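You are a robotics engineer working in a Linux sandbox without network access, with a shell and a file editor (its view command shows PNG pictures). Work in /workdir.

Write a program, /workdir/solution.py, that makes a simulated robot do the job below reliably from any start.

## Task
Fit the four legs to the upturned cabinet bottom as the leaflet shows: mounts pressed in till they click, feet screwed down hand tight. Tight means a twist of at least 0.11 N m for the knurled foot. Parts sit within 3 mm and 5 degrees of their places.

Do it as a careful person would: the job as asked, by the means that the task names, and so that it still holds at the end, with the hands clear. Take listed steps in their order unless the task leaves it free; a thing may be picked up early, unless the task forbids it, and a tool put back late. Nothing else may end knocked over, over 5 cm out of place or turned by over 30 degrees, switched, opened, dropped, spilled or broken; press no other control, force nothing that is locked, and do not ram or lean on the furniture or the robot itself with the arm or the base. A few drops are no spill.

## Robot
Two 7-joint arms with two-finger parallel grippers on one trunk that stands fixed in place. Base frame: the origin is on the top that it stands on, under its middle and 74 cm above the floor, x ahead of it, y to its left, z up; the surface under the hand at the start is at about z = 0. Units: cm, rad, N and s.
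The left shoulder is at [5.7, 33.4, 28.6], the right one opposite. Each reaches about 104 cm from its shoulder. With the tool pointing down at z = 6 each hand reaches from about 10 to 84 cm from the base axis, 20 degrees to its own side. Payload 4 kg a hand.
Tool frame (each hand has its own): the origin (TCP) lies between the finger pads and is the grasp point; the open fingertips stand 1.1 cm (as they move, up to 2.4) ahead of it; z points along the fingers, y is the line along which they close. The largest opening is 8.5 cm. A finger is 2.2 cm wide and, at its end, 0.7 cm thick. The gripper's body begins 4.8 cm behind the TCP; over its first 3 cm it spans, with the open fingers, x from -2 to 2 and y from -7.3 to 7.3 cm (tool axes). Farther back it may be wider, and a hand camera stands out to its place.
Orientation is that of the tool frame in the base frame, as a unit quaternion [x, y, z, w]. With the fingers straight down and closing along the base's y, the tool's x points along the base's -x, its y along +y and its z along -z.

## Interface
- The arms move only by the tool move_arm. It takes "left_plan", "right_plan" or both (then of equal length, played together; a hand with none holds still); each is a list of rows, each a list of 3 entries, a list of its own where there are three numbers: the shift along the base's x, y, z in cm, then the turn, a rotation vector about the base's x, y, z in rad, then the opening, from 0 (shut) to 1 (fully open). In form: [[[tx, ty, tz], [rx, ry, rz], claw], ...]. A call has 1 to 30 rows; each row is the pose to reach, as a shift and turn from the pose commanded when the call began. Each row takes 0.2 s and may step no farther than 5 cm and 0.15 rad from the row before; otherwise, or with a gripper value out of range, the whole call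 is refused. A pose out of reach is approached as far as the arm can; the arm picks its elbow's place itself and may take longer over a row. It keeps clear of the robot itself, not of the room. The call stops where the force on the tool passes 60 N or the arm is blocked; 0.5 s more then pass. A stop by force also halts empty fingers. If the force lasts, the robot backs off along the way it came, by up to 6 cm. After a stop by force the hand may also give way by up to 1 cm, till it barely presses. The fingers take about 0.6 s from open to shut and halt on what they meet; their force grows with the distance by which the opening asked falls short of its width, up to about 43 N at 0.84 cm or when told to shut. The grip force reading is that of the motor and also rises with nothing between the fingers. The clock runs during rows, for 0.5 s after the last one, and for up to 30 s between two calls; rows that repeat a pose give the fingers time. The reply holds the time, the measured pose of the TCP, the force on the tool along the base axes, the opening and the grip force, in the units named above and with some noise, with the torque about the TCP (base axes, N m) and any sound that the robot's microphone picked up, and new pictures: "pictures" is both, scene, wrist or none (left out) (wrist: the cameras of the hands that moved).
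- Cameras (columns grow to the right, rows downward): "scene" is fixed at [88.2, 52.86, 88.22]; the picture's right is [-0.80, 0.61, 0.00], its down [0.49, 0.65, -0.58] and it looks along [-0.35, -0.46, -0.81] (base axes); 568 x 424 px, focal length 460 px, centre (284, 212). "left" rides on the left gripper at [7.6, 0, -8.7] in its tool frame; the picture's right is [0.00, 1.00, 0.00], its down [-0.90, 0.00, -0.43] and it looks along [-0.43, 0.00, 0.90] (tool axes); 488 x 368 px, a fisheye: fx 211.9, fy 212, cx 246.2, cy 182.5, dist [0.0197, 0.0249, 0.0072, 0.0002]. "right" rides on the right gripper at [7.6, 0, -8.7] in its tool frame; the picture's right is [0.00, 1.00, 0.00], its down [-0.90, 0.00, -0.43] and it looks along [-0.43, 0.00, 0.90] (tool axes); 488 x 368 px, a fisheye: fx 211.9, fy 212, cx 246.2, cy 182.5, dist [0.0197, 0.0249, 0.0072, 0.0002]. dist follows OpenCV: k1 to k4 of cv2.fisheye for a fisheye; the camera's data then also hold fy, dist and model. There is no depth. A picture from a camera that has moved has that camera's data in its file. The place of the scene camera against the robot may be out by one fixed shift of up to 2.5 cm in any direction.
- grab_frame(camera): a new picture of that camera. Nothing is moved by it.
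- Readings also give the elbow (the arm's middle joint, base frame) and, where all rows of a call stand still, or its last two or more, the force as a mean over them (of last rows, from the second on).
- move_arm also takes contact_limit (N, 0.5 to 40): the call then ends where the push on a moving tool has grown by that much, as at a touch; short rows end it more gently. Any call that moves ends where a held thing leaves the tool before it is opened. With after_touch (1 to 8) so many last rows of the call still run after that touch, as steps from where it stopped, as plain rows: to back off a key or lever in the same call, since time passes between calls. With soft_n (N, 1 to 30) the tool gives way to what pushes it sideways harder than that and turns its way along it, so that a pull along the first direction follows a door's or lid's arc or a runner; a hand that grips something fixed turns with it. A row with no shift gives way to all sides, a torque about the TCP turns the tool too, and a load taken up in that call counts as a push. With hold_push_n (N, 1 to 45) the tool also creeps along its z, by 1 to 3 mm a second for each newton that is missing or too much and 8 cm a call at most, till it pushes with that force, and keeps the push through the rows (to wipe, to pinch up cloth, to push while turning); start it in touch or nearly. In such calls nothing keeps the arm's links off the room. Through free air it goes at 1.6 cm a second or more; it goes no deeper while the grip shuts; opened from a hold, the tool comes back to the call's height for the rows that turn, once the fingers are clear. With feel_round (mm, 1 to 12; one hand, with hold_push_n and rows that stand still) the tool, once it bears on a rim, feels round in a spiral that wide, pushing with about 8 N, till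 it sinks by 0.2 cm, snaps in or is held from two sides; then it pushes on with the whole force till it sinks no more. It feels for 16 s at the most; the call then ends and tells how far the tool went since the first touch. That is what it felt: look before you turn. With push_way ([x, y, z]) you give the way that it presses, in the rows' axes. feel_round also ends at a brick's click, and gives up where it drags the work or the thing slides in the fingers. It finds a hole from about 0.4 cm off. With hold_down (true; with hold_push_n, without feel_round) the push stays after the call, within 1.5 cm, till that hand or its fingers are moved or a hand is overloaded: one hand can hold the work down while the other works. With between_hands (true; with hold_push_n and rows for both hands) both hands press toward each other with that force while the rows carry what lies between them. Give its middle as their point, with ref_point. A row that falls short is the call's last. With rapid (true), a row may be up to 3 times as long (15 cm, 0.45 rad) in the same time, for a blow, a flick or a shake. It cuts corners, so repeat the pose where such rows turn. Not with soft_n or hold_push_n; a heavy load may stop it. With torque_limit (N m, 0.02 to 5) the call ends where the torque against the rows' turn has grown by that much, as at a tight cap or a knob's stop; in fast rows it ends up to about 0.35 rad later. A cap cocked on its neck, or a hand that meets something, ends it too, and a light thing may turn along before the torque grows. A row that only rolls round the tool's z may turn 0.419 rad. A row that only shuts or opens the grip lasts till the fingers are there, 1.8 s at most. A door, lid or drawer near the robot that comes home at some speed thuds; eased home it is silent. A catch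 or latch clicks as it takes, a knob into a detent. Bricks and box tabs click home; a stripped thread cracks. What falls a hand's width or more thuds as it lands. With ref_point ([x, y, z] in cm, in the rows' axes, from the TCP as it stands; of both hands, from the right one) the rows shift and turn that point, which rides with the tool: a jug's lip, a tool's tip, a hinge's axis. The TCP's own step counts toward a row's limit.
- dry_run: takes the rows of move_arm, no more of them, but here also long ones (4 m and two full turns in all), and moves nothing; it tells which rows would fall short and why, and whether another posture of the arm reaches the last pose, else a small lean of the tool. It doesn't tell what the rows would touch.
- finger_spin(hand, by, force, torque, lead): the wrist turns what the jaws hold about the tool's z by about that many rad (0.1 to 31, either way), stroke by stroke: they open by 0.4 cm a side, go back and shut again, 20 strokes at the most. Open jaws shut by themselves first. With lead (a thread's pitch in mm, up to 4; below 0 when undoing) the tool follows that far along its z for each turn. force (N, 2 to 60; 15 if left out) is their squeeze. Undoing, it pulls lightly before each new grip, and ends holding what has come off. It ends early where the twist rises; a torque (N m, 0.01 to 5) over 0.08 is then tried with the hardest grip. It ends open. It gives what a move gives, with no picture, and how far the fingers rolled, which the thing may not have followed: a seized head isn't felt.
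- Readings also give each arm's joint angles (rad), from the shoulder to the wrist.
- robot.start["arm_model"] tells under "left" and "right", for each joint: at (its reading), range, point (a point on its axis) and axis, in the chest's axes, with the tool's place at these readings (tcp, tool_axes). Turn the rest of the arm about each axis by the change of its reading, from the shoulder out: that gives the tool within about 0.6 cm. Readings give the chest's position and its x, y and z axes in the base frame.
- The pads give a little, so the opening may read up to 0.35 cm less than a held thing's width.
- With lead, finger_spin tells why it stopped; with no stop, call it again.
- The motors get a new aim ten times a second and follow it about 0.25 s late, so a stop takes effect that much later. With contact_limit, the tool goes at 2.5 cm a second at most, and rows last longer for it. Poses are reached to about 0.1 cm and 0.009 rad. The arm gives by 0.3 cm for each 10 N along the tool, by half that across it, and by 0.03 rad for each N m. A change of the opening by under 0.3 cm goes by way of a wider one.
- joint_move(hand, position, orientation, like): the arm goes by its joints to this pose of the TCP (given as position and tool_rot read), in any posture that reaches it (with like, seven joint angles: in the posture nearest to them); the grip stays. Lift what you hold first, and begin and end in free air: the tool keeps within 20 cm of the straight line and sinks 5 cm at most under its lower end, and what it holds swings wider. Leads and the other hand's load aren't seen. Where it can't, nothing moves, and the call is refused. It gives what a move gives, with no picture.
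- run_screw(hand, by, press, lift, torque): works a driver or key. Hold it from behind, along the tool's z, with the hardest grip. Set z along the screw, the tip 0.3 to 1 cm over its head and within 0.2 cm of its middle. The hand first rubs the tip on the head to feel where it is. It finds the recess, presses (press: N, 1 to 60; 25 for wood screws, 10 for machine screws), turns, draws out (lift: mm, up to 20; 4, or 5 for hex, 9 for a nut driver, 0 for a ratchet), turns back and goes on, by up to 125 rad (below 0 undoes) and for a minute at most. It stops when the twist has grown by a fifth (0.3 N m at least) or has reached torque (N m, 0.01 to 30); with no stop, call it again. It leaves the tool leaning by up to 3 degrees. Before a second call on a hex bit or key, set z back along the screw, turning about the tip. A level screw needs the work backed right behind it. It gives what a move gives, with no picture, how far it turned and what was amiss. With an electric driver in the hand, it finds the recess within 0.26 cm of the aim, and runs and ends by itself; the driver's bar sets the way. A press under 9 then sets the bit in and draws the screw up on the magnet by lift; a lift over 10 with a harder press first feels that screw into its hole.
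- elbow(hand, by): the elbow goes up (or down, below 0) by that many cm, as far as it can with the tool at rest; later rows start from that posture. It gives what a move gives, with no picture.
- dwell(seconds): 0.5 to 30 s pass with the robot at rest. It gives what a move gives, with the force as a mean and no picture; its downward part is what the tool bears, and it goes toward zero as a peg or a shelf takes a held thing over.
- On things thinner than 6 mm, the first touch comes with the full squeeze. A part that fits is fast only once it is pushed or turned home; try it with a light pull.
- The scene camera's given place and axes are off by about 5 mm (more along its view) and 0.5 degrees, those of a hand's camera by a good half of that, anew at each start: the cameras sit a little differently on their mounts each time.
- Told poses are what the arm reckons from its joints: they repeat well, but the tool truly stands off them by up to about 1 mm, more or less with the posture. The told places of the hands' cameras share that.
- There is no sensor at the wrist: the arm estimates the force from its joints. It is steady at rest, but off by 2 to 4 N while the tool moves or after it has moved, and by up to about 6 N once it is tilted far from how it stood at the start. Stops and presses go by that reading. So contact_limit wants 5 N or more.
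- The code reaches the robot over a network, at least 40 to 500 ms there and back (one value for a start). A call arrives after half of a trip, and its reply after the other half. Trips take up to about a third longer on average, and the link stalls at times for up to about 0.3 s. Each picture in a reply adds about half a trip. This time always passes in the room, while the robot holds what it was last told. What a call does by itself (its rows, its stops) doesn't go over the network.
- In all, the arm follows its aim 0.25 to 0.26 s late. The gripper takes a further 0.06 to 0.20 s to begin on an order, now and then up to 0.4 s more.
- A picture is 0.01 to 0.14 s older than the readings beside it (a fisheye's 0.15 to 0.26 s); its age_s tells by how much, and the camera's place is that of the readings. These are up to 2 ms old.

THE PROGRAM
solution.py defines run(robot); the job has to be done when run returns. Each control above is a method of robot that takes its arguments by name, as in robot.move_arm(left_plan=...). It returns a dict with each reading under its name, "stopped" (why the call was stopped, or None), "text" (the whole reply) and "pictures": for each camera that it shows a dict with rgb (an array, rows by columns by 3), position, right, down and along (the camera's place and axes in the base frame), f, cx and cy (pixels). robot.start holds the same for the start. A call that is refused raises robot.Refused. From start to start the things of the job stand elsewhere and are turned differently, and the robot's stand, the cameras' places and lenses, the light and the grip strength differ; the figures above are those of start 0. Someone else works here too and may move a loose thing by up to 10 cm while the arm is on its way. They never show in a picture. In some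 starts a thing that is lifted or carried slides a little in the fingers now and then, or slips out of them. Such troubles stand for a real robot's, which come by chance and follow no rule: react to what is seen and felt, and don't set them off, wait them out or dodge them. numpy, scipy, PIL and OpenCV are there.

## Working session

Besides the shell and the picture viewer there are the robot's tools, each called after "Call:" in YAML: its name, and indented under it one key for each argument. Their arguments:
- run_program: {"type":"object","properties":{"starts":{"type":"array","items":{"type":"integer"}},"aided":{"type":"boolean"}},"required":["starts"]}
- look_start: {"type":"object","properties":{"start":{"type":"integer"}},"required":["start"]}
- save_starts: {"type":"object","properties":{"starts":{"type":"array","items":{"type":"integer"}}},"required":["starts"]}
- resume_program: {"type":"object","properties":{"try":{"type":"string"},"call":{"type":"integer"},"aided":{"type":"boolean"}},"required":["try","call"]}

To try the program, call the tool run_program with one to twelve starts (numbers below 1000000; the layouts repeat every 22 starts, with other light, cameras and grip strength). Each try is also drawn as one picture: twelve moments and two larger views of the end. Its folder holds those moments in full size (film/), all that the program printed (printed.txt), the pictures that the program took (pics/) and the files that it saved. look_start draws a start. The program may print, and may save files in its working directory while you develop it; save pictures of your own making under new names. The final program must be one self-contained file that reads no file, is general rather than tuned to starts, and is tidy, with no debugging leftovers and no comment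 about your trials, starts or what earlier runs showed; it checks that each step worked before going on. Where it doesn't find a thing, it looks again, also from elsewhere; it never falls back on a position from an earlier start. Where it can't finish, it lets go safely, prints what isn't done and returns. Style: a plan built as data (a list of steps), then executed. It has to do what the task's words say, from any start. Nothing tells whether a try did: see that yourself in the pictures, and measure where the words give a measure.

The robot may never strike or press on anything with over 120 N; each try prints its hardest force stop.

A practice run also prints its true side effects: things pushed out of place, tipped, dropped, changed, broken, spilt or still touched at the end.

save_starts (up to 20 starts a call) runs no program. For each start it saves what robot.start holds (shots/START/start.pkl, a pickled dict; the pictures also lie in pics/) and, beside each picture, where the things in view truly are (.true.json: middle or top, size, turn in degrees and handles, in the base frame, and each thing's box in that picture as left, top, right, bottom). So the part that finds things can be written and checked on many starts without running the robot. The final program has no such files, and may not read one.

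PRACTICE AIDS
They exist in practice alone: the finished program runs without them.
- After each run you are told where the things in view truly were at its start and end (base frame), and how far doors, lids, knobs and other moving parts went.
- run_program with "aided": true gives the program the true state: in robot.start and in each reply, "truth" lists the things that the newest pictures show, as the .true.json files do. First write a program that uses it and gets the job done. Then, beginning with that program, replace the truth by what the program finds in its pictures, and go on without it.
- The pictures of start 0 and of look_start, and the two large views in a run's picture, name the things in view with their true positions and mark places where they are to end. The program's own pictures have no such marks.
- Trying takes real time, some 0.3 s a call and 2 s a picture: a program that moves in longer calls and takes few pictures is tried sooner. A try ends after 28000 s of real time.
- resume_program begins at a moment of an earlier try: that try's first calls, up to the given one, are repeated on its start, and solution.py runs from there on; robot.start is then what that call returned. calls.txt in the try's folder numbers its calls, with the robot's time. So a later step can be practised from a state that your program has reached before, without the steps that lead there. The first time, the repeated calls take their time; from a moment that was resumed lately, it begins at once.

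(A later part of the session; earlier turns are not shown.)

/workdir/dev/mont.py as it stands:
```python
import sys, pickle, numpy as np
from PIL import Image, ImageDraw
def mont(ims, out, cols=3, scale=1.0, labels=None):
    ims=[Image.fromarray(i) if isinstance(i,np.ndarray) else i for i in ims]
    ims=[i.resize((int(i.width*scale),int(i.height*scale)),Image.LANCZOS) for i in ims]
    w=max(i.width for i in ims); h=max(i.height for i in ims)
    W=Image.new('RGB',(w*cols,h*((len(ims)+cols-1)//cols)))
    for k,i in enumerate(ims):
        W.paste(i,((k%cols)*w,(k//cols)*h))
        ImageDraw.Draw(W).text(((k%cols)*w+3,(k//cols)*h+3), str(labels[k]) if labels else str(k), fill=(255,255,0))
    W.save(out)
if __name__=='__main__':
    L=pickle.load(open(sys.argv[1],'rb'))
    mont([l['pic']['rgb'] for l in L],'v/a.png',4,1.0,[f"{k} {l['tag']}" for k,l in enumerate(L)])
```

View /workdir/v/a.png

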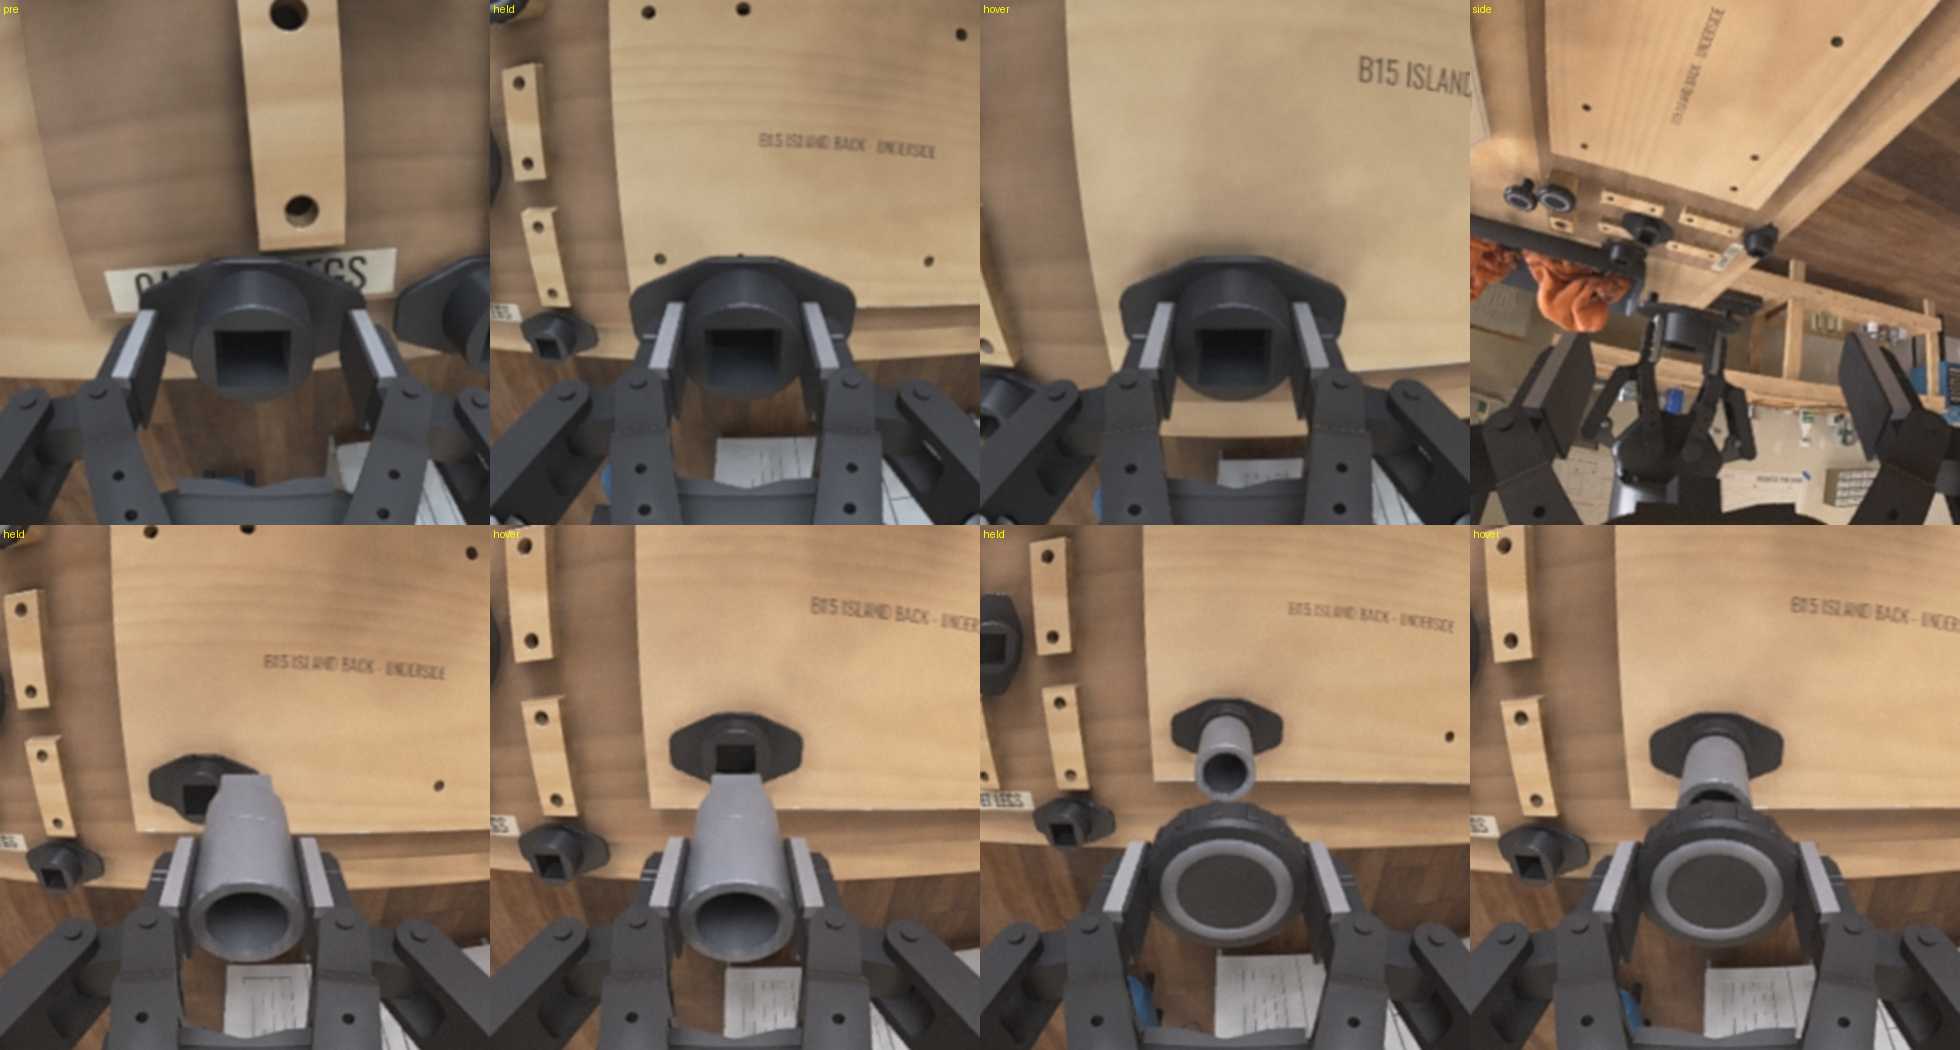

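```bash
mkdir -p /workdir/src && cd /workdir && cat > src/1_geometry.py <<'EOF'
import itertools
import math

import cv2
import numpy as np
from scipy import ndimage
from scipy.optimize import least_squares
from scipy.spatial.transform import Rotation

# ---------------------------------------------------------------- geometry (cm, rad; poses are 4 x 4)

UP = np.array([0.0, 0.0, 1.0])
DOWN = np.diag([-1.0, 1.0, -1.0])


def rot(vector):
    return Rotation.from_rotvec(vector).as_matrix()


def rot_z(angle):
    return rot([0, 0, angle])


def rotvec(matrix):
    return Rotation.from_matrix(matrix).as_rotvec()


def pose(position=(0, 0, 0), axes=None):
    result = np.eye(4)
    result[:3, 3] = position
    if axes is not None:
        result[:3, :3] = axes
    return result


def apply(frame, points):
    return np.asarray(points, float) @ frame[:3, :3].T + frame[:3, 3]


def shifted(frame, by):
    return pose(frame[:3, 3] + by, frame[:3, :3])


def nudged(frame, step):
    """The frame shifted by step[:3] and turned by step[3:], both in its own axes."""
    return frame @ pose(step[:3], rot(step[3:6]))


def unit(vectors):
    return vectors / (np.linalg.norm(vectors, axis=-1, keepdims=True) + 1e-12)


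def angle_between(a, b):
    return math.acos(np.clip(unit(a) @ unit(b), -1, 1))


def heading(frame):
    return math.atan2(frame[1, 0], frame[0, 0])


def tilt(frame):
    return angle_between(frame[:3, 2], UP)


def distance(a, b):
    return float(np.linalg.norm(a[:3, 3] - b[:3, 3]))


def wrap(angle, period=2 * math.pi):
    return (angle + period / 2) % period - period / 2


def circle(radius, corners=32):
    angles = np.arange(corners) * 2 * math.pi / corners
    return radius * np.stack([np.cos(angles), np.sin(angles)], 1)


def rectangle(length, width, x=0.0, y=0.0):
    return np.array([[1, 1], [-1, 1], [-1, -1], [1, -1]]) * [length / 2, width / 2] + [x, y]


def lifted(flat, z):
    flat = np.asarray(flat, float)
    return np.concatenate([flat, np.full(flat.shape[:-1] + (1,), float(z))], -1)


def along_outline(polygon, spacing):
    """Evenly spread points on a counter-clockwise polygon, and the outward normal at each."""
    sides = np.roll(polygon, -1, 0) - polygon
    ends = np.cumsum(np.linalg.norm(sides, axis=1))
    count = 4 * math.ceil(ends[-1] / spacing / 4)
    way = (np.arange(count) + 0.5) * ends[-1] / count
    side = np.searchsorted(ends, way)
    direction = unit(sides[side])
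    points = polygon[side] + sides[side] - direction * (ends[side] - way)[:, None]
    return points, direction[:, ::-1] * [1, -1]


class Prism:
    """A convex counter-clockwise polygon, drawn out from one height to another."""

    def __init__(self, polygon, bottom, top):
        self.polygon, self.bottom, self.top = np.asarray(polygon, float), bottom, top
        walls = unit(np.roll(self.polygon, -1, 0) - self.polygon)[:, ::-1] * [1, -1]
        self.normals = np.vstack([lifted(walls, 0), UP, -UP])
        self.offsets = np.append((walls * self.polygon).sum(1), [top, -bottom])
        self.corners = np.vstack([lifted(self.polygon, bottom), lifted(self.polygon, top)])

    def gap(self, points):
        """How far the points lie outside (below 0: inside)."""
        return (points @ self.normals.T - self.offsets).max(-1)

    def crossed(self, eye, rays):
        slope = rays @ self.normals.T
        reach = (self.offsets - self.normals @ eye) / np.where(np.abs(slope) < 1e-9, 1e-9, slope)
        return np.where(slope < -1e-9, reach, 0).max(1) < np.where(slope < -1e-9, np.inf, reach).min(1)

    def skin(self, spacing):
        ring = np.vstack([along_outline(self.polygon, spacing)[0], self.polygon[::1 + len(self.polygon) // 9]])
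        levels = np.linspace(self.bottom, self.top, math.ceil((self.top - self.bottom) / spacing) + 1)
        core = (ring + self.polygon.mean(0)) / 2
        return np.vstack([lifted(ring, z) for z in levels] + [lifted(core, self.bottom), lifted(core, self.top)])

    def edges(self, spacing):
        """Rows of: a point on an edge, the edge's direction, the normals of its two faces."""
        rows = []
        for z, cap in ((self.bottom, -UP), (self.top, UP)):
            points, normals = along_outline(self.polygon, spacing)
            for point, normal in zip(lifted(points, z), lifted(normals, 0)):
                rows.append([point, np.cross(UP, normal), normal, cap])
        count = max(1, round((self.top - self.bottom) / spacing))
        walls = self.normals[:-2]
        for z in self.bottom + (np.arange(count) + 0.5) * (self.top - self.bottom) / count:
            for point, before, after in zip(lifted(self.polygon, z), np.roll(walls, 1, 0), walls):
                rows.append([point, UP, before, after])
        return np.array(rows)


def box(x0, x1, y0, y1, z0, z1):
    return Prism(rectangle(abs(x1 - x0), abs(y1 - y0), (x0 + x1) / 2, (y0 + y1) / 2), z0, z1)


EOF
cat > src/2_things.py <<'EOF'
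# ---------------------------------------------------------------- the things and the hand

BOARD_TOP, PANEL_TOP = 0.9, 2.7
PANEL_OUTLINE = rectangle(27.0, 34.4)
STATIONS = [(9.2, -11.2), (9.2, 11.2), (-9.2, -11.2), (-9.2, 11.2)]
PEG_SPAN = 3.2
PANEL_HOLES = np.array([[x, y + side * PEG_SPAN, 0] for x, y in STATIONS for side in (-1, 1)])


class Kind:
    """A kind of part: its solid, the marks on its top face, how it can rest, and how it is held."""

    def __init__(self, name, prisms, marks, rests, symmetry, darkness):
        self.name, self.prisms, self.rests, self.symmetry, self.darkness = name, prisms, rests, symmetry, darkness
        self.top = max(prism.top for prism in prisms)
        self.corners = np.vstack([prism.corners for prism in prisms])
        self.edges = np.vstack([prism.edges(0.3) for prism in prisms])
        self.skin = np.vstack([prism.skin(0.8) for prism in prisms])
        self.marks = []
        for polygon, brighter_outside in marks:
            points, normals = along_outline(polygon, 0.3)
            for point, normal in zip(lifted(points, self.top), lifted(normals, 0) * brighter_outside):
                self.marks.append([point, np.cross(UP, normal), normal])
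        self.marks = np.array(self.marks)

    def silhouette(self, eye):
        """Rows of point, direction and outward normal on the outline seen from the eye (part's axes)."""
        sight = self.edges[:, 0] - eye
        rim = (self.edges[:, 2] * sight).sum(1) * (self.edges[:, 3] * sight).sum(1) < 0
        edges, sight = self.edges[rim], sight[rim]
        outward = unit(np.cross(edges[:, 1], sight))
        outward *= np.sign((outward * (edges[:, 2] + edges[:, 3])).sum(1))[:, None]
        free = np.abs((unit(sight) * edges[:, 1]).sum(1)) < 0.95
        for prism in self.prisms:
            free &= ~prism.crossed(eye, sight + 0.02 * outward) & ~prism.crossed(eye, sight + 0.15 * outward)
        return np.stack([edges[:, 0], edges[:, 1], outward], 1)[free]

    def seen_marks(self, eye):
        return self.marks[unit(eye - self.marks[:, 0])[:, 2] > 0.3]


def plate_outline(half_length, tip, radius):
    points = np.vstack([circle(radius), circle(tip, 16) + [half_length - tip, 0], circle(tip, 16) - [half_length - tip, 0]])
    return cv2.convexHull(points.astype(np.float32))[:, 0].astype(float)


MOUNT = Kind('mount',
             [Prism(circle(2.0), -0.3, 1.95), Prism(plate_outline(4.3, 1.1, 2.5), -0.8, -0.3),
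              Prism(circle(0.4, 8) + [PEG_SPAN, 0], -1.95, -0.8), Prism(circle(0.4, 8) - [PEG_SPAN, 0], -1.95, -0.8)],
             marks=[(rectangle(2.3, 2.3), 1)], rests=(0, 0.52, 1.79, math.pi), symmetry=2, darkness=0.4)
LEG = Kind('leg', [Prism(circle(1.7), -2.0, 4.25), Prism(rectangle(2.2, 2.2), -4.25, -2.0)],
           marks=[(circle(1.22), 1)], rests=(0, math.pi / 2, math.pi), symmetry=4, darkness=0.0)
FOOT = Kind('foot', [Prism(circle(2.65), 0.6, 2.0), Prism(circle(1.1, 16), -2.0, 0.6)],
            marks=[(circle(2.1), -1), (circle(1.7), 1)], rests=(0, 1.05, math.pi), symmetry=0, darkness=0.4)
KINDS = (MOUNT, LEG, FOOT)


def fingertip_lead(width):
    """How far the fingertips stand ahead of the TCP at this opening."""
    return math.sqrt(5.715 ** 2 - (width / 2 - 0.55) ** 2) - 3.255


def gripper_solids(width):
    half, tip = width / 2, fingertip_lead(width)
    solids = [box(-2, 2, -3.8, 3.8, -9, -4.8)]
    for side in (-1, 1):
        solids += [box(-1.1, 1.1, side * half, side * (half + 0.75), tip - 1.8, tip),
                   box(-1.1, 1.1, side * half, side * (half + 1.5), tip - 3.8, tip - 1.8),
                   box(-1.95, 1.95, side * (half - 0.3), side * (half + 3.0), tip - 6.5, tip - 3.6),
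                   box(-1.95, 1.95, side * min(half - 0.3, 1.6), side * max(half + 3.0, 6.4), -9, tip - 5.5)]
    return solids


EOF
cat > src/3_views.py <<'EOF'
# ---------------------------------------------------------------- pictures

class View:
    """A picture of a hand's fisheye camera, with the pixels that the gripper leaves free."""

    def __init__(self, picture, tool, width, mounting):
        u, _, vt = np.linalg.svd(np.stack([picture['right'], picture['down'], picture['along']], 1))
        self.told = pose(picture['position'], u @ vt)
        self.tool = tool
        self.focal = np.array([picture['f'], picture['fy']])
        self.middle = np.array([picture['cx'], picture['cy']])
        self.lens = np.array(picture['dist'], float)
        self.mount(mounting)

        rgb = np.asarray(picture['rgb'], np.float32)
        rows, columns = np.indices(rgb.shape[:2])
        free = (np.hypot(columns - self.middle[0], rows - self.middle[1]) < 1.1 * self.focal[0]).astype(np.uint8)
        for solid in gripper_solids(width):
            pixels = self.project(apply(tool, solid.skin(1.0)))
            cv2.fillConvexPoly(free, cv2.convexHull(np.round(pixels).astype(np.int32)), 0)
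        self.free = cv2.erode(free, np.ones((5, 5), np.uint8), borderValue=0).astype(np.float32)

        # Wood is warm in colour; the parts are as grey as the gripper, which gives the white balance.
        rgb = cv2.GaussianBlur(rgb, (0, 0), 0.6)
        gripper = rgb[-40:-5, 200:290].mean((0, 1))
        rgb *= gripper.mean() / gripper
        self.light = rgb.mean(2)
        self.warmth = rgb[..., 0] - rgb[..., 2]
        tint = cv2.GaussianBlur(self.warmth, (0, 0), 0.8) / (cv2.GaussianBlur(self.light, (0, 0), 0.8) + 8)
        wood = np.percentile(tint[self.free > 0], 60)
        self.grey = np.clip(2.0 - 2.8 * tint / wood, 0, 1)

    def mount(self, mounting):
        self.frame = nudged(self.told, mounting)
        self.eye = self.frame[:3, 3]

    def project(self, points):
        local = (np.asarray(points) - self.eye) @ self.frame[:3, :3]
        radius = np.hypot(local[..., 0], local[..., 1]) + 1e-9
        angle = np.minimum(np.arctan2(radius, local[..., 2]), 1.6)
        bent = angle * np.polyval(np.append(self.lens[::-1], 1), angle ** 2)
        return local[..., :2] * (bent / radius)[..., None] * self.focal + self.middle

    def sample(self, image, pixels):
        return ndimage.map_coordinates(image, [pixels[..., 1], pixels[..., 0]], order=1, mode='constant')

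    def at(self, image, points):
        """The image at these points of the room, and whether the camera has them in sight."""
        pixels = self.project(points)
        return self.sample(image, pixels), self.sample(self.free, pixels) > 0.99

    def across(self, frame, rows):
        """Pixels of the edge points in rows, and the unit step across each edge in the picture."""
        pixels = self.project(apply(frame, rows[:, 0]))
        along = unit(self.project(apply(frame, rows[:, 0] + 0.01 * rows[:, 1])) - pixels)
        normal = along[:, ::-1] * [1, -1]
        outward = self.project(apply(frame, rows[:, 0] + 0.01 * rows[:, 2])) - pixels
        return pixels, normal * np.sign((normal * outward).sum(1))[:, None]


def find_hole(view, guess, reach):
    """The middle of the dark hole within reach of the guess, on the guess's level; None if there is none."""
    steps = np.arange(-1.1 - reach, 1.101 + reach, 0.05)
    grid = lifted(np.stack(np.meshgrid(steps, steps, indexing='ij'), -1), 0) + guess
    light, seen = view.at(view.light, grid)
    smooth = np.where(seen, ndimage.gaussian_filter(light, 4), np.inf)
    smooth[np.linalg.norm(grid - guess, axis=-1) > reach] = np.inf
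    middle = grid.reshape(-1, 3)[np.argmin(smooth)]
    for _ in range(2):
        radius = np.linalg.norm(grid - middle, axis=-1)
        if not seen[radius < 1.1].all():
            return None
        ring = light[(radius > 0.85) & (radius < 1.1)]
        wood = np.median(ring)
        weight = np.clip((0.82 - light / wood) / 0.15, 0, 1) * (radius < 0.85)
        if np.percentile(ring, 5) < 0.75 * wood or not 0.35 < weight.sum() * 0.05 ** 2 < 1.4:
            return None
        middle = np.tensordot(weight, grid, 2) / weight.sum()
    return middle


def find_panel(view):
    """The pose of the panel's top face, from its bright outline; and which share of the outline matched."""
    cell = 0.3
    grid = np.stack(np.meshgrid(np.arange(10, 95, cell), np.arange(-50, 50, cell), indexing='ij'), -1)
    light, seen = view.at(view.light, lifted(grid, PANEL_TOP))
    slope = np.stack([ndimage.gaussian_filter(np.log(light + 10), 1.3, order=order) for order in ((1, 0), (0, 1))], -1)
    slope *= ndimage.binary_erosion(seen, iterations=3)[..., None] / (np.linalg.norm(slope, axis=-1, keepdims=True) + 0.02)
    slope = slope.astype(np.float32)
    points, normals = along_outline(PANEL_OUTLINE, 1.0)
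    best = (-1, None)
    for yaw in np.radians(np.arange(-90, 90, 1.5)):
        turn = rot_z(yaw)[:2, :2]
        kernel = np.zeros((151, 151, 2), np.float32)
        kernel[tuple(np.round(points @ turn.T / cell).astype(int).T + 75)] = -normals @ turn.T / len(points)
        match = sum(cv2.filter2D(slope[..., k], -1, kernel[..., k], borderType=cv2.BORDER_CONSTANT) for k in (0, 1))
        if match.max() > best[0]:
            best = (match.max(), pose(lifted(grid.reshape(-1, 2)[match.argmax()], PANEL_TOP), rot_z(yaw)))
    return best[1], best[0]


def fit_holes(views, panel, mounting, calibrate):
    """Fit the panel's pose, and if asked the camera's mounting, to the holes. Also gives how many were seen."""
    sights = []
    for reach in (1.3, 0.5):
        for view in views:
            view.mount(mounting)
        found = [(view, hole, find_hole(view, apply(panel, hole), reach)) for view in views for hole in PANEL_HOLES]
        sights = [(view, hole, view.project(middle)) for view, hole, middle in found if middle is not None]
        if len(sights) < 2:
            break

        def misses(step):
            for view in views:
                view.mount(mounting + step[6:])
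            frame = nudged(panel, step)
            stiffness = [0.1, 0.1, 0.5, 30, 30, 1] + [0.3] * 3 + [10] * 3 if calibrate else [0.1, 0.1, 30, 1e3, 1e3, 5] + [1e4] * 6
            return np.concatenate([view.project(apply(frame, hole)) - pixel for view, hole, pixel in sights] + [step * stiffness])

        step = least_squares(misses, np.zeros(12), loss='soft_l1', f_scale=0.4, x_scale='jac').x
        panel, mounting = nudged(panel, step), mounting + step[6:]
    for view in views:
        view.mount(mounting)
    return panel, mounting, sum(np.linalg.norm(view.project(apply(panel, hole)) - pixel) < 1.5 for view, hole, pixel in sights)


EOF
cat > dev/lib.py <<'EOF'
import glob, pickle, sys, time, os
sys.path.insert(0, '/workdir/dev')
from mont import mont
for f in sorted(glob.glob('/workdir/src/[1-4]_*.py')):
    exec(compile(open(f).read(), f, 'exec'))
np.set_printoptions(precision=2, suppress=True, linewidth=170)
def mkview(l, mounting=np.zeros(6), width=8.5):
    return View(l['pic'], pose(*l['pose']), width, mounting)
NAMES = {'leg mount': MOUNT, 'cabinet leg': LEG, 'knurled foot': FOOT}
EOF
cat > dev/t_cal.py <<'EOF'
from lib import *
out = {}
for run in sorted(glob.glob('runs/01[12]_*')) + ['runs/005_start0']:
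    L = pickle.load(open(run + '/log.pkl', 'rb'))
    for h in ('right', 'left'):
        V = [mkview(l) for l in L if l['tag'] == 'panel' and l['hand'] == h]
        t = time.time(); P, q = find_panel(V[0]); t1 = time.time()
        P1, m, n = fit_holes(V, P, np.zeros(6), True)
        print(run[5:], h[0], len(V), P[:2, 3], '%.2f' % q, P1[:3, 3], np.degrees(rotvec(P1[:3, :3])), m[:3], np.degrees(m[3:]), n, '%.1f %.1f' % (t1 - t, time.time() - t1))
        out[run, h] = (P1, m)
pickle.dump(out, open('dev/cal.pkl', 'wb'))
EOF
python dev/t_cal.py
```

```text
011_start0 r 5 [52.9  3.1] 0.75 [52.98  3.03  2.65] [ 0.08 -0.03  0.02] [-0.08  0.05 -0.43] [-0.28 -0.01 -0.12] 34 1.1 0.3
011_start0 l 5 [52.9  3.1] 0.75 [52.82  3.07  2.62] [-0.06 -0.03 -0.84] [ 0.16 -0.16  0.12] [ 0.06 -0.14  0.6 ] 34 1.1 0.3
011_start12 r 5 [52.6 -6.8] 0.77 [52.88 -7.06  2.65] [-0.13  0.21 -0.01] [-0.2   0.06 -0.11] [-0.21 -0.08  0.23] 35 1.1 0.3
011_start12 l 5 [52.6 -7.4] 0.76 [52.96 -7.11  2.67] [-0.07 -0.    0.72] [ 0.13  0.31 -0.38] [-0.07  0.35 -0.58] 34 1.1 0.3
011_start18 r 5 [48.4 -2. ] 0.73 [48.   -2.09  2.62] [-0.02  0.09  0.29] [ 0.03 -0.2  -0.16] [ 0.17  0.08 -0.23] 32 1.1 0.2
011_start18 l 5 [48.1 -2. ] 0.52 [48.07 -2.06  2.8 ] [-0.08  0.02  0.04] [-0.18  0.47 -1.12] [-0.06 -0.14  0.21] 34 1.1 0.3
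011_start2 r 5 [52.9 -2.3] 0.76 [52.96 -2.    2.72] [0.03 0.06 0.02] [ 0.3   0.06 -0.42] [-0.32  0.09  0.11] 35 1.1 0.3
011_start2 l 5 [53.2 -2.3] 0.76 [52.96 -2.05  2.78] [ 0.02 -0.03  1.11] [-0.02 -0.03  0.03] [ 0.11  0.47 -1.09] 33 1.1 0.3
011_start3 r 5 [53.2 -2.3] 0.72 [52.98 -2.12  2.55] [-0.06  0.04  0.28] [ 0.17 -0.09 -0.06] [ 0.07  0.03 -0.37] 34 1.1 0.3
011_start3 l 5 [53.5 -2.3] 0.74 [52.92 -1.99  2.76] [ 0.03 -0.04  0.15] [ 0.14 -0.33 -0.26] [ 0.16  0.01 -0.  ] 30 1.2 0.3
011_start6 r 5 [52.9  3.1] 0.74 [53.02  2.98  2.74] [ 0.08 -0.1   0.35] [0.   0.16 0.22] [ 0.19  0.14 -0.45] 32 1.2 0.3
011_start6 l 5 [52.6  2.8] 0.74 [52.95  3.04  2.62] [ 0.03 -0.14 -0.24] [-0.02  0.31  0.43] [-0.08  0.26 -0.07] 35 1.1 0.3
012_start23 r 5 [52.9 -2.3] 0.74 [53.   -2.15  2.75] [-0.16 -0.07 -0.05] [0.32 0.2  0.11] [ 0.16 -0.13  0.02] 31 1.1 0.3
012_start23 l 5 [52.9 -2.3] 0.71 [52.96 -1.98  2.73] [-0.24  0.04  0.57] [0.08 0.02 0.44] [-0.05  0.27 -0.51] 31 1.2 0.3
012_start26 r 5 [52.9  2.8] 0.74 [52.98  3.    2.62] [-0.02  0.1   0.12] [ 0.13  0.21 -0.19] [ 0.07 -0.1  -0.02] 31 1.2 0.2
012_start26 l 5 [52.6  2.8] 0.75 [52.88  2.97  2.64] [-0.08  0.03  0.09] [ 0.29 -0.08  0.34] [-0.29  0.02  0.  ] 31 1.1 0.2
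012_start27 r 5 [53.2 -6.5] 0.73 [52.95 -6.93  2.64] [ 0.06  0.03 -0.  ] [-0.1  -0.15  0.35] [ 0.03 -0.48 -0.01] 29 1.1 0.3
012_start27 l 5 [52.9 -6.8] 0.74 [52.89 -6.9   2.54] [ 0.14 -0.07 -0.63] [-0.3  -0.35  0.31] [-0.23  0.17  0.16] 30 1.1 0.3
012_start29 r 5 [53.2  3.1] 0.72 [53.02  3.06  2.58] [ 0.   -0.01  0.16] [ 0.24 -0.    0.55] [ 0.27 -0.24  0.26] 29 1.2 0.2
012_start29 l 5 [52.6  3.1] 0.76 [52.91  3.04  2.65] [ 0.06 -0.27 -0.21] [0.06 0.19 0.2 ] [-0.08 -0.2   0.22] 31 1.2 0.3
012_start30 r 5 [53.2  2.2] 0.69 [53.09  3.07  2.6 ] [-0.03 -0.31  0.29] [ 0.68 -0.19  0.58] [-0.1   0.3  -0.01] 31 1.2 0.3
012_start30 l 5 [53.2  2.5] 0.76 [52.96  2.96  2.58] [-0.04  0.07 -0.12] [ 0.35  0.08 -0.04] [0.32 0.18 0.13] 31 1.2 0.3
012_start32 r 5 [53.2  2.5] 0.77 [52.96  2.99  2.7 ] [-0.05  0.02 -0.03] [ 0.19  0.13 -0.17] [0.22 0.07 0.27] 32 1.1 0.3
012_start32 l 5 [52.6  3.1] 0.76 [52.97  3.09  2.6 ] [-0.03 -0.1  -0.34] [ 0.12  0.26 -0.  ] [-0.02 -0.03  0.36] 31 1.2 0.3
012_start33 r 5 [53.2  3.1] 0.73 [53.    2.95  2.68] [-0.11  0.03  0.28] [-0.12  0.08 -0.44] [-0.03 -0.   -0.22] 33 1.1 0.3
012_start33 l 5 [52.9  2.8] 0.75 [52.93  2.91  2.68] [-0.09 -0.07  0.04] [ 0.25 -0.14 -0.09] [-0.29 -0.01 -0.37] 31 1.2 0.2
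012_start35 r 5 [52.6 -2.6] 0.75 [52.97 -2.13  2.64] [-0.06  0.15 -0.17] [0.27 0.18 0.44] [-0.13 -0.02  0.38] 31 1.1 0.3
012_start35 l 5 [52.6 -2.3] 0.76 [53.04 -2.14  2.65] [-0.07 -0.04 -0.1 ] [0.14 0.33 0.18] [-0.07  0.23  0.2 ] 30 1.1 0.3
012_start36 r 5 [48.1 -1.7] 0.76 [47.95 -2.04  2.68] [-0.   -0.13 -0.13] [-0.2  -0.12 -0.01] [ 0.09 -0.07  0.03] 29 1.1 0.3
012_start36 l 5 [47.8 -2.6] 0.77 [47.91 -2.13  2.7 ] [-0.15 -0.1  -0.18] [0.26 0.29 0.  ] [0.22 0.12 0.38] 31 1.1 0.3
012_start41 r 5 [52.9  3.4] 0.73 [53.    2.96  2.7 ] [-0.05  0.02  0.03] [-0.14  0.22  0.31] [ 0.19 -0.2  -0.17] 30 1.1 0.3
012_start41 l 5 [52.9  2.8] 0.75 [52.98  3.03  2.63] [-0.01 -0.01  0.03] [0.09 0.   0.07] [-0.07  0.2  -0.14] 31 1.1 0.2
012_start43 r 5 [48.1 -2. ] 0.75 [47.96 -1.98  2.68] [-0.02 -0.08  0.46] [0.16 0.13 0.17] [ 0.37 -0.01 -0.64] 30 1.1 0.2
012_start43 l 5 [47.8 -2.3] 0.74 [47.9  -1.99  2.72] [0.03 0.06 0.19] [ 0.01  0.16 -0.57] [-0.06  0.25 -0.06] 33 1.1 0.3
012_start47 r 5 [52.6 -2. ] 0.76 [53.   -2.03  2.66] [-0.   -0.02  0.19] [0.19 0.28 0.09] [ 0.05 -0.27 -0.18] 31 1.1 0.3
012_start47 l 5 [53.8 -2. ] 0.74 [53.1  -1.94  2.66] [-0.15 -0.04  0.27] [ 0.17 -0.39 -0.46] [ 0.32 -0.21  0.06] 33 1.1 0.3
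005_start0 r 10 [52.9  3.1] 0.76 [52.96  3.04  2.65] [ 0.1  -0.15 -0.04] [-0.1  -0.02 -0.48] [-0.46  0.05 -0.04] 61 1.2 0.5
005_start0 l 10 [52.9  2.8] 0.76 [52.85  3.06  2.7 ] [-0.03 -0.13 -0.04] [ 0.11 -0.25  0.01] [-0.19  0.08 -0.21] 62 1.1 0.5
```

```bash
cd /workdir && sed -i 's/\[0.3\] \* 3 + \[10\] \* 3 if/[1.5] * 3 + [80] * 3 if/' src/3_views.py && sed -i "s/l\['tag'\] == 'panel' and/l['tag'] in ('panel','survey') and/" dev/t_cal.py && python dev/t_cal.py | cut -c1-150 | awk 'NR%2==0 || NR<12'
cat > dev/t_mask.py <<'EOF'
from lib import *
cal = pickle.load(open('dev/cal.pkl','rb'))
A=pickle.load(open('runs/006_start0/log.pkl','rb'));B=pickle.load(open('runs/007_start0/log.pkl','rb'))
ims=[]
L=pickle.load(open('runs/012_start30/log.pkl','rb')); L2=pickle.load(open('runs/012_start43/log.pkl','rb'))
for l,w,run in [(A[2],4.03,'runs/005_start0'),(B[4],3.41,'runs/005_start0'),(L[7],8.5,'runs/012_start30'),(L2[20],8.5,'runs/012_start43')]:
    v=mkview(l,cal[run,l['hand']][1],w)
    im=l['pic']['rgb'].copy()
    c,_=cv2.findContours(v.free.astype(np.uint8),cv2.RETR_LIST,cv2.CHAIN_APPROX_NONE); cv2.drawContours(im,c,-1,(0,255,0),1)
    ims.append(im); ims.append(np.repeat((v.grey*255*(0.4+0.6*v.free)).astype(np.uint8)[...,None],3,2))
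mont(ims,'v/a.png',4)
EOF
python dev/t_mask.py
```

```text
011_start0 r 9 [52.9  3.1] 0.75 [52.98  3.03  2.63] [ 0.1  -0.12 -0.12] [-0.09  0.03 -0.41] [-0.32 -0.04  0.03] 47 1.2 0.5
011_start0 l 9 [52.9  3.1] 0.75 [52.84  3.07  2.67] [-0.04 -0.03 -0.04] [ 0.14 -0.16  0.06] [ 0.    0.04 -0.18] 48 1.2 0.4
011_start12 r 9 [52.6 -6.8] 0.77 [52.88 -7.06  2.67] [-0.17  0.22 -0.12] [-0.21  0.06 -0.13] [-0.23 -0.09  0.34] 49 1.2 0.5
011_start12 l 9 [52.6 -7.4] 0.76 [52.94 -7.12  2.63] [-0.07  0.01  0.05] [ 0.17  0.29 -0.34] [-0.06  0.13  0.06] 50 1.2 0.5
011_start18 r 9 [48.4 -2. ] 0.73 [48.   -2.08  2.63] [-0.07  0.08 -0.03] [ 0.05 -0.22 -0.18] [ 0.11 -0.03  0.07] 45 1.2 0.4
011_start18 l 9 [48.1 -2. ] 0.52 [48.07 -2.07  2.8 ] [-0.    0.08 -0.01] [-0.21  0.45 -1.12] [-0.09 -0.09  0.3 ] 50 1.2 0.5
011_start2 r 9 [52.9 -2.3] 0.76 [52.95 -2.    2.72] [ 0.01  0.02 -0.01] [ 0.35  0.04 -0.41] [-0.35  0.01  0.12] 48 1.2 0.4
011_start2 l 9 [53.2 -2.3] 0.76 [52.93 -2.06  2.71] [-0.05 -0.    0.02] [ 0.04 -0.03  0.09] [ 0.2   0.15 -0.04] 47 1.2 0.4
011_start3 r 9 [53.2 -2.3] 0.72 [52.99 -2.13  2.59] [-0.04 -0.   -0.09] [ 0.19 -0.1  -0.1 ] [ 0.02 -0.07 -0.03] 47 1.2 0.5
011_start3 l 9 [53.5 -2.3] 0.74 [52.91 -2.    2.74] [ 0.11 -0.01  0.02] [ 0.05 -0.37 -0.23] [0.11 0.17 0.17] 43 1.2 0.4
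011_start6 r 9 [52.9  3.1] 0.74 [53.03  2.99  2.76] [-0.   -0.02 -0.06] [0.04 0.13 0.21] [ 0.12 -0.02 -0.07] 47 1.2 0.4
011_start6 l 9 [52.6  2.8] 0.74 [52.96  3.05  2.64] [-0.05 -0.1   0.05] [0.04 0.35 0.41] [-0.02  0.2  -0.37] 49 1.2 0.5
012_start23 l 9 [52.9 -2.3] 0.71 [52.96 -2.    2.69] [-0.1   0.09  0.04] [ 0.11 -0.02  0.46] [-0.1   0.08  0.01] 47 1.2 0.5
012_start26 l 9 [52.6  2.8] 0.75 [52.88  2.97  2.65] [-0.05  0.07  0.03] [ 0.31 -0.06  0.34] [-0.24 -0.02  0.07] 51 1.2 0.5
012_start27 l 9 [52.9 -6.8] 0.74 [52.88 -6.89  2.6 ] [-0.08 -0.19  0.06] [-0.21 -0.28  0.25] [-0.17  0.19 -0.59] 49 1.2 0.5
012_start29 l 9 [52.6  3.1] 0.76 [52.92  3.03  2.68] [0.08 0.01 0.  ] [-0.02  0.27  0.2 ] [0.1  0.01 0.08] 50 1.2 0.5
012_start30 l 9 [53.2  2.5] 0.76 [52.97  2.95  2.59] [-0.05  0.12  0.14] [ 0.39  0.1  -0.05] [ 0.37  0.18 -0.14] 48 1.2 0.5
012_start32 l 9 [52.6  3.1] 0.76 [52.97  3.1   2.65] [-0.11  0.01  0.08] [ 0.16  0.32 -0.04] [ 0.05  0.03 -0.07] 51 1.2 0.5
012_start33 l 9 [52.9  2.8] 0.75 [52.93  2.9   2.69] [-0.07 -0.01  0.04] [ 0.25 -0.12 -0.09] [-0.24 -0.02 -0.36] 52 1.2 0.4
012_start35 l 9 [52.6 -2.3] 0.76 [53.03 -2.15  2.66] [-0.03 -0.01  0.05] [0.16 0.34 0.18] [-0.05  0.24  0.05] 50 1.2 0.5
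012_start36 l 9 [47.8 -2.6] 0.77 [47.91 -2.14  2.71] [-0.05 -0.03  0.05] [ 0.22  0.27 -0.  ] [0.18 0.27 0.17] 51 1.2 0.5
012_start41 l 9 [52.9  2.8] 0.75 [52.98  3.02  2.64] [ 0.03 -0.05  0.03] [0.1  0.03 0.06] [-0.01  0.18 -0.14] 50 1.3 0.4
012_start43 l 9 [47.8 -2.3] 0.74 [47.9  -1.99  2.69] [ 0.   -0.01  0.08] [ 0.11  0.12 -0.56] [-0.11  0.04 -0.01] 54 1.2 0.5
012_start47 l 9 [53.8 -2. ] 0.74 [53.1  -1.94  2.65] [-0.16 -0.07  0.16] [ 0.21 -0.39 -0.45] [ 0.32 -0.3   0.13] 52 1.2 0.5
005_start0 l 10 [52.9  2.8] 0.76 [52.85  3.06  2.7 ] [-0.03 -0.13 -0.04] [ 0.11 -0.25  0.01] [-0.19  0.08 -0.21] 62 1.1 0.5
```

View /workdir/v/a.png

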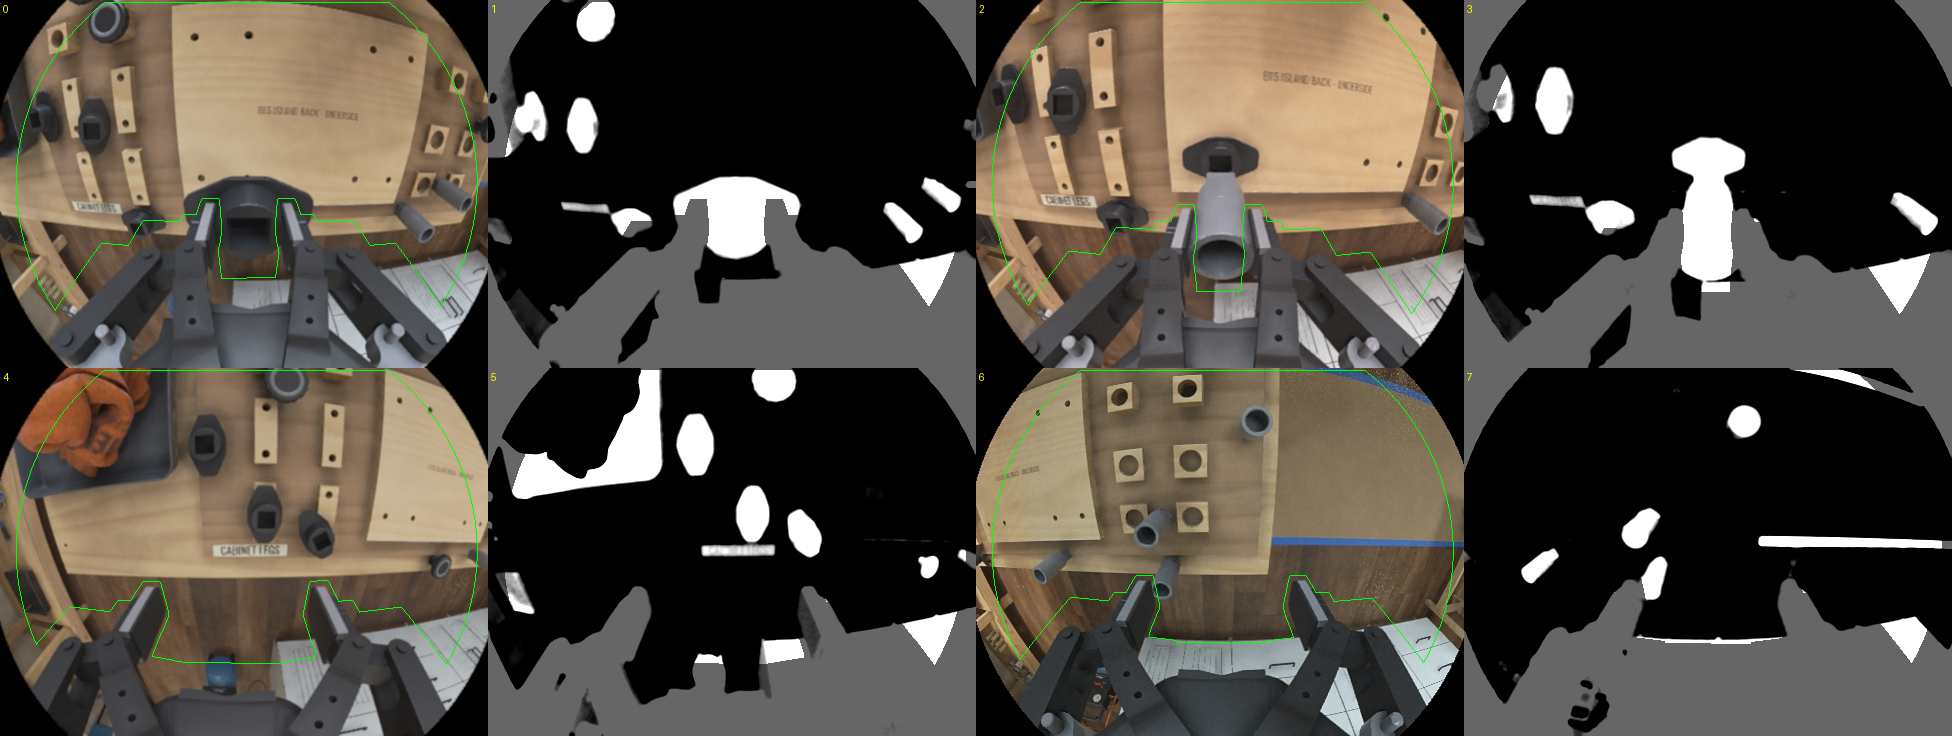

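```bash
cd /workdir && cat > src/4_parts.py <<'EOF'
# ---------------------------------------------------------------- finding parts

class Part:
    def __init__(self, kind, frame, quality=0.0):
        self.kind, self.frame, self.quality = kind, frame, quality
        self.fitted = False

    def solids(self):
        return [(self.frame, prism) for prism in self.kind.prisms]


def eye_in(frame, view):
    return (view.eye - frame[:3, 3]) @ frame[:3, :3]


def match_edges(kind, frame, view, reach, others=()):
    """Look across each model edge in sight for the picture's edge: points, normals, pixels found, strengths."""
    eye = eye_in(frame, view)
    outline, marks = kind.silhouette(eye), kind.seen_marks(eye)
    rows = np.vstack([outline, marks])
    is_mark = np.arange(len(rows)) >= len(outline)
    pixels, normals = view.across(frame, rows)
    usable = np.all([view.sample(view.free, pixels + side * normals) > 0.99 for side in (-1, 1)], 0)
    for other in others:
        eye = eye_in(other.frame, view)
        rays = apply(np.linalg.inv(other.frame) @ frame, rows[:, 0] + 0.25 * rows[:, 2] * ~is_mark[:, None]) - eye
        in_front = np.linalg.norm(eye) < np.linalg.norm(eye_in(frame, view))
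        for prism in other.kind.prisms:
            usable &= ~(prism.crossed(eye, rays) & (~is_mark | in_front))
    rows, pixels, normals, is_mark = rows[usable], pixels[usable], normals[usable], is_mark[usable]

    steps = np.arange(-reach - 1.5, reach + 1.51, 0.5)
    probes = pixels[:, None] + steps[:, None] * normals[:, None]
    along = normals[:, None, ::-1] * [1, -1]
    light, warmth = (np.mean([view.sample(image, probes + k * along) for k in (-1, 0, 1)], 0)
                     for image in (view.light, view.warmth))
    profile = np.where(is_mark[:, None], light, warmth + kind.darkness * light)
    scale = np.where(is_mark, 0.25 * light.max(1) + 4, 0.3 * light.max(1) + 4)
    rise = (profile[:, 4:] - profile[:, :-4]) / scale[:, None]
    steps = steps[2:-2]
    peak = 1 + np.argmax((np.minimum(rise, 0.7 + 0.3 * rise) * (1 - 0.4 * (steps / reach) ** 2))[:, 1:-1], 1)
    index = np.arange(len(rows))
    for _ in range(2):
        peak = np.clip(peak + (rise[index, peak + 1] > rise[index, peak]) - (rise[index, peak - 1] > rise[index, peak]),
                       1, len(steps) - 2)
    before, top, after = (rise[index, peak + k] for k in (-1, 0, 1))
    offset = steps[peak] + 0.25 * np.clip((after - before) / np.maximum(2 * top - before - after, 1e-6), -2, 2)
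    return rows[:, 0], normals, pixels + offset[:, None] * normals, np.clip(top, 0, 0.5) * 2


def refine(kind, frame, views, reaches=(6, 4, 3, 2, 2), others=(), anchor=None, slack=(1, 1, 1, 0.5, 0.5, 0.5)):
    """Fit a part's pose to the edges in the views, loosely tied to the anchor; also gives the share that fits."""
    anchor = frame if anchor is None else anchor
    quality = 0.0
    for reach in reaches:
        matches = [(view,) + match_edges(kind, frame, view, reach, others) for view in views]
        strength = np.concatenate([match[4] for match in matches])
        if len(strength) < 25:
            return frame, 0.0

        def misses(trial):
            return np.concatenate([((view.project(apply(trial, points)) - found) * normals).sum(1)
                                   for view, points, normals, found, _ in matches])

        miss = misses(frame)
        slopes = np.stack([(misses(nudged(frame, step)) - miss) / 1e-3 for step in np.eye(6) * 1e-3], 1)
        away = np.linalg.inv(anchor) @ frame
        away = np.append(away[:3, 3], rotvec(away[:3, :3]))
        tie = np.diag(1 / np.array(slack, float) ** 2)
        step = np.zeros(6)
        for width in (reach, reach / 2, reach / 3, reach / 4):
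            weight = strength / (1 + ((miss + slopes @ step) / width) ** 2) ** 2
            step = -np.linalg.solve(slopes.T * weight @ slopes + tie, slopes.T * weight @ miss + tie @ away)
        frame = nudged(frame, step)
        quality = float(np.mean(strength * np.exp(-((miss + slopes @ step) / 0.9) ** 2)))
    return frame, quality


EOF
cat >> dev/lib.py <<'EOF'
def overlay(view, rgb, parts, centre, half=50, scale=4):
    c = np.round(view.project(centre)).astype(int)
    M = np.array([[scale, 0, (half - c[0]) * scale], [0, scale, (half - c[1]) * scale]], float)
    im = cv2.warpAffine(rgb, M, (2 * half * scale,) * 2, flags=cv2.INTER_CUBIC)
    im = (255 * (im / 255.0) ** 0.7).astype(np.uint8)
    for k, f in parts:
        e = eye_in(f, view)
        for rows, col in ((k.silhouette(e), (0, 255, 0)), (k.seen_marks(e), (255, 0, 0))):
            for p in view.project(apply(f, rows[:, 0])):
                cv2.circle(im, tuple(np.round((M[:, :2] @ p + M[:, 2]) * 4).astype(int)), 4, col, -1, cv2.LINE_AA, 2)
    return im
EOF
cat > dev/t_dim.py <<'EOF'
from lib import *
cal = pickle.load(open('dev/cal.pkl','rb'))
L=pickle.load(open('runs/005_start0/log.pkl','rb'))
ims=[]
for tag,kind,P in (('mount',MOUNT,[([69.9,-33.5,2.85],85),([71,-23.1,1.95],-89),([51.4,-37.9,2.85],1)]),('leg',LEG,[([63.3,30.8,5.15],87),([68.6,23.7,5.15],92)]),('foot',FOOT,[([51,38.9,2.9],0)])):
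    S=[l for l in L if l['tag']==tag]
    V=[mkview(l,cal['runs/005_start0',l['hand']][1]) for l in S]
    for p,y in P:
        near=[(v,l) for v,l in zip(V,S) if np.linalg.norm(v.eye-p)<24 and v.at(v.light,np.array([p]))[1][0]]
        if not near: continue
        t=time.time()
        f,q=refine(kind,pose(p,rot_z(math.radians(y))),[v for v,_ in near])
        print(tag,len(near),f[:3,3]-p,np.degrees(heading(f))-y,np.degrees(tilt(f)),q,time.time()-t)
        for v,l in near[:3]: ims.append(overlay(v,l['pic']['rgb'],[(kind,f)],f[:3,3],60,4))
mont(ims[:16],'v/a.png',4)
EOF
python dev/t_dim.py
```

```text
mount 3 [ 0.14  0.11 -0.05] -1.314605514637907 5.741501241406195 0.43259582412271536 0.020784854888916016
leg 2 [-0.11  0.01 -0.15] -0.9396380944882594 0.5697312587571924 0.8134910261872746 0.015616416931152344
```

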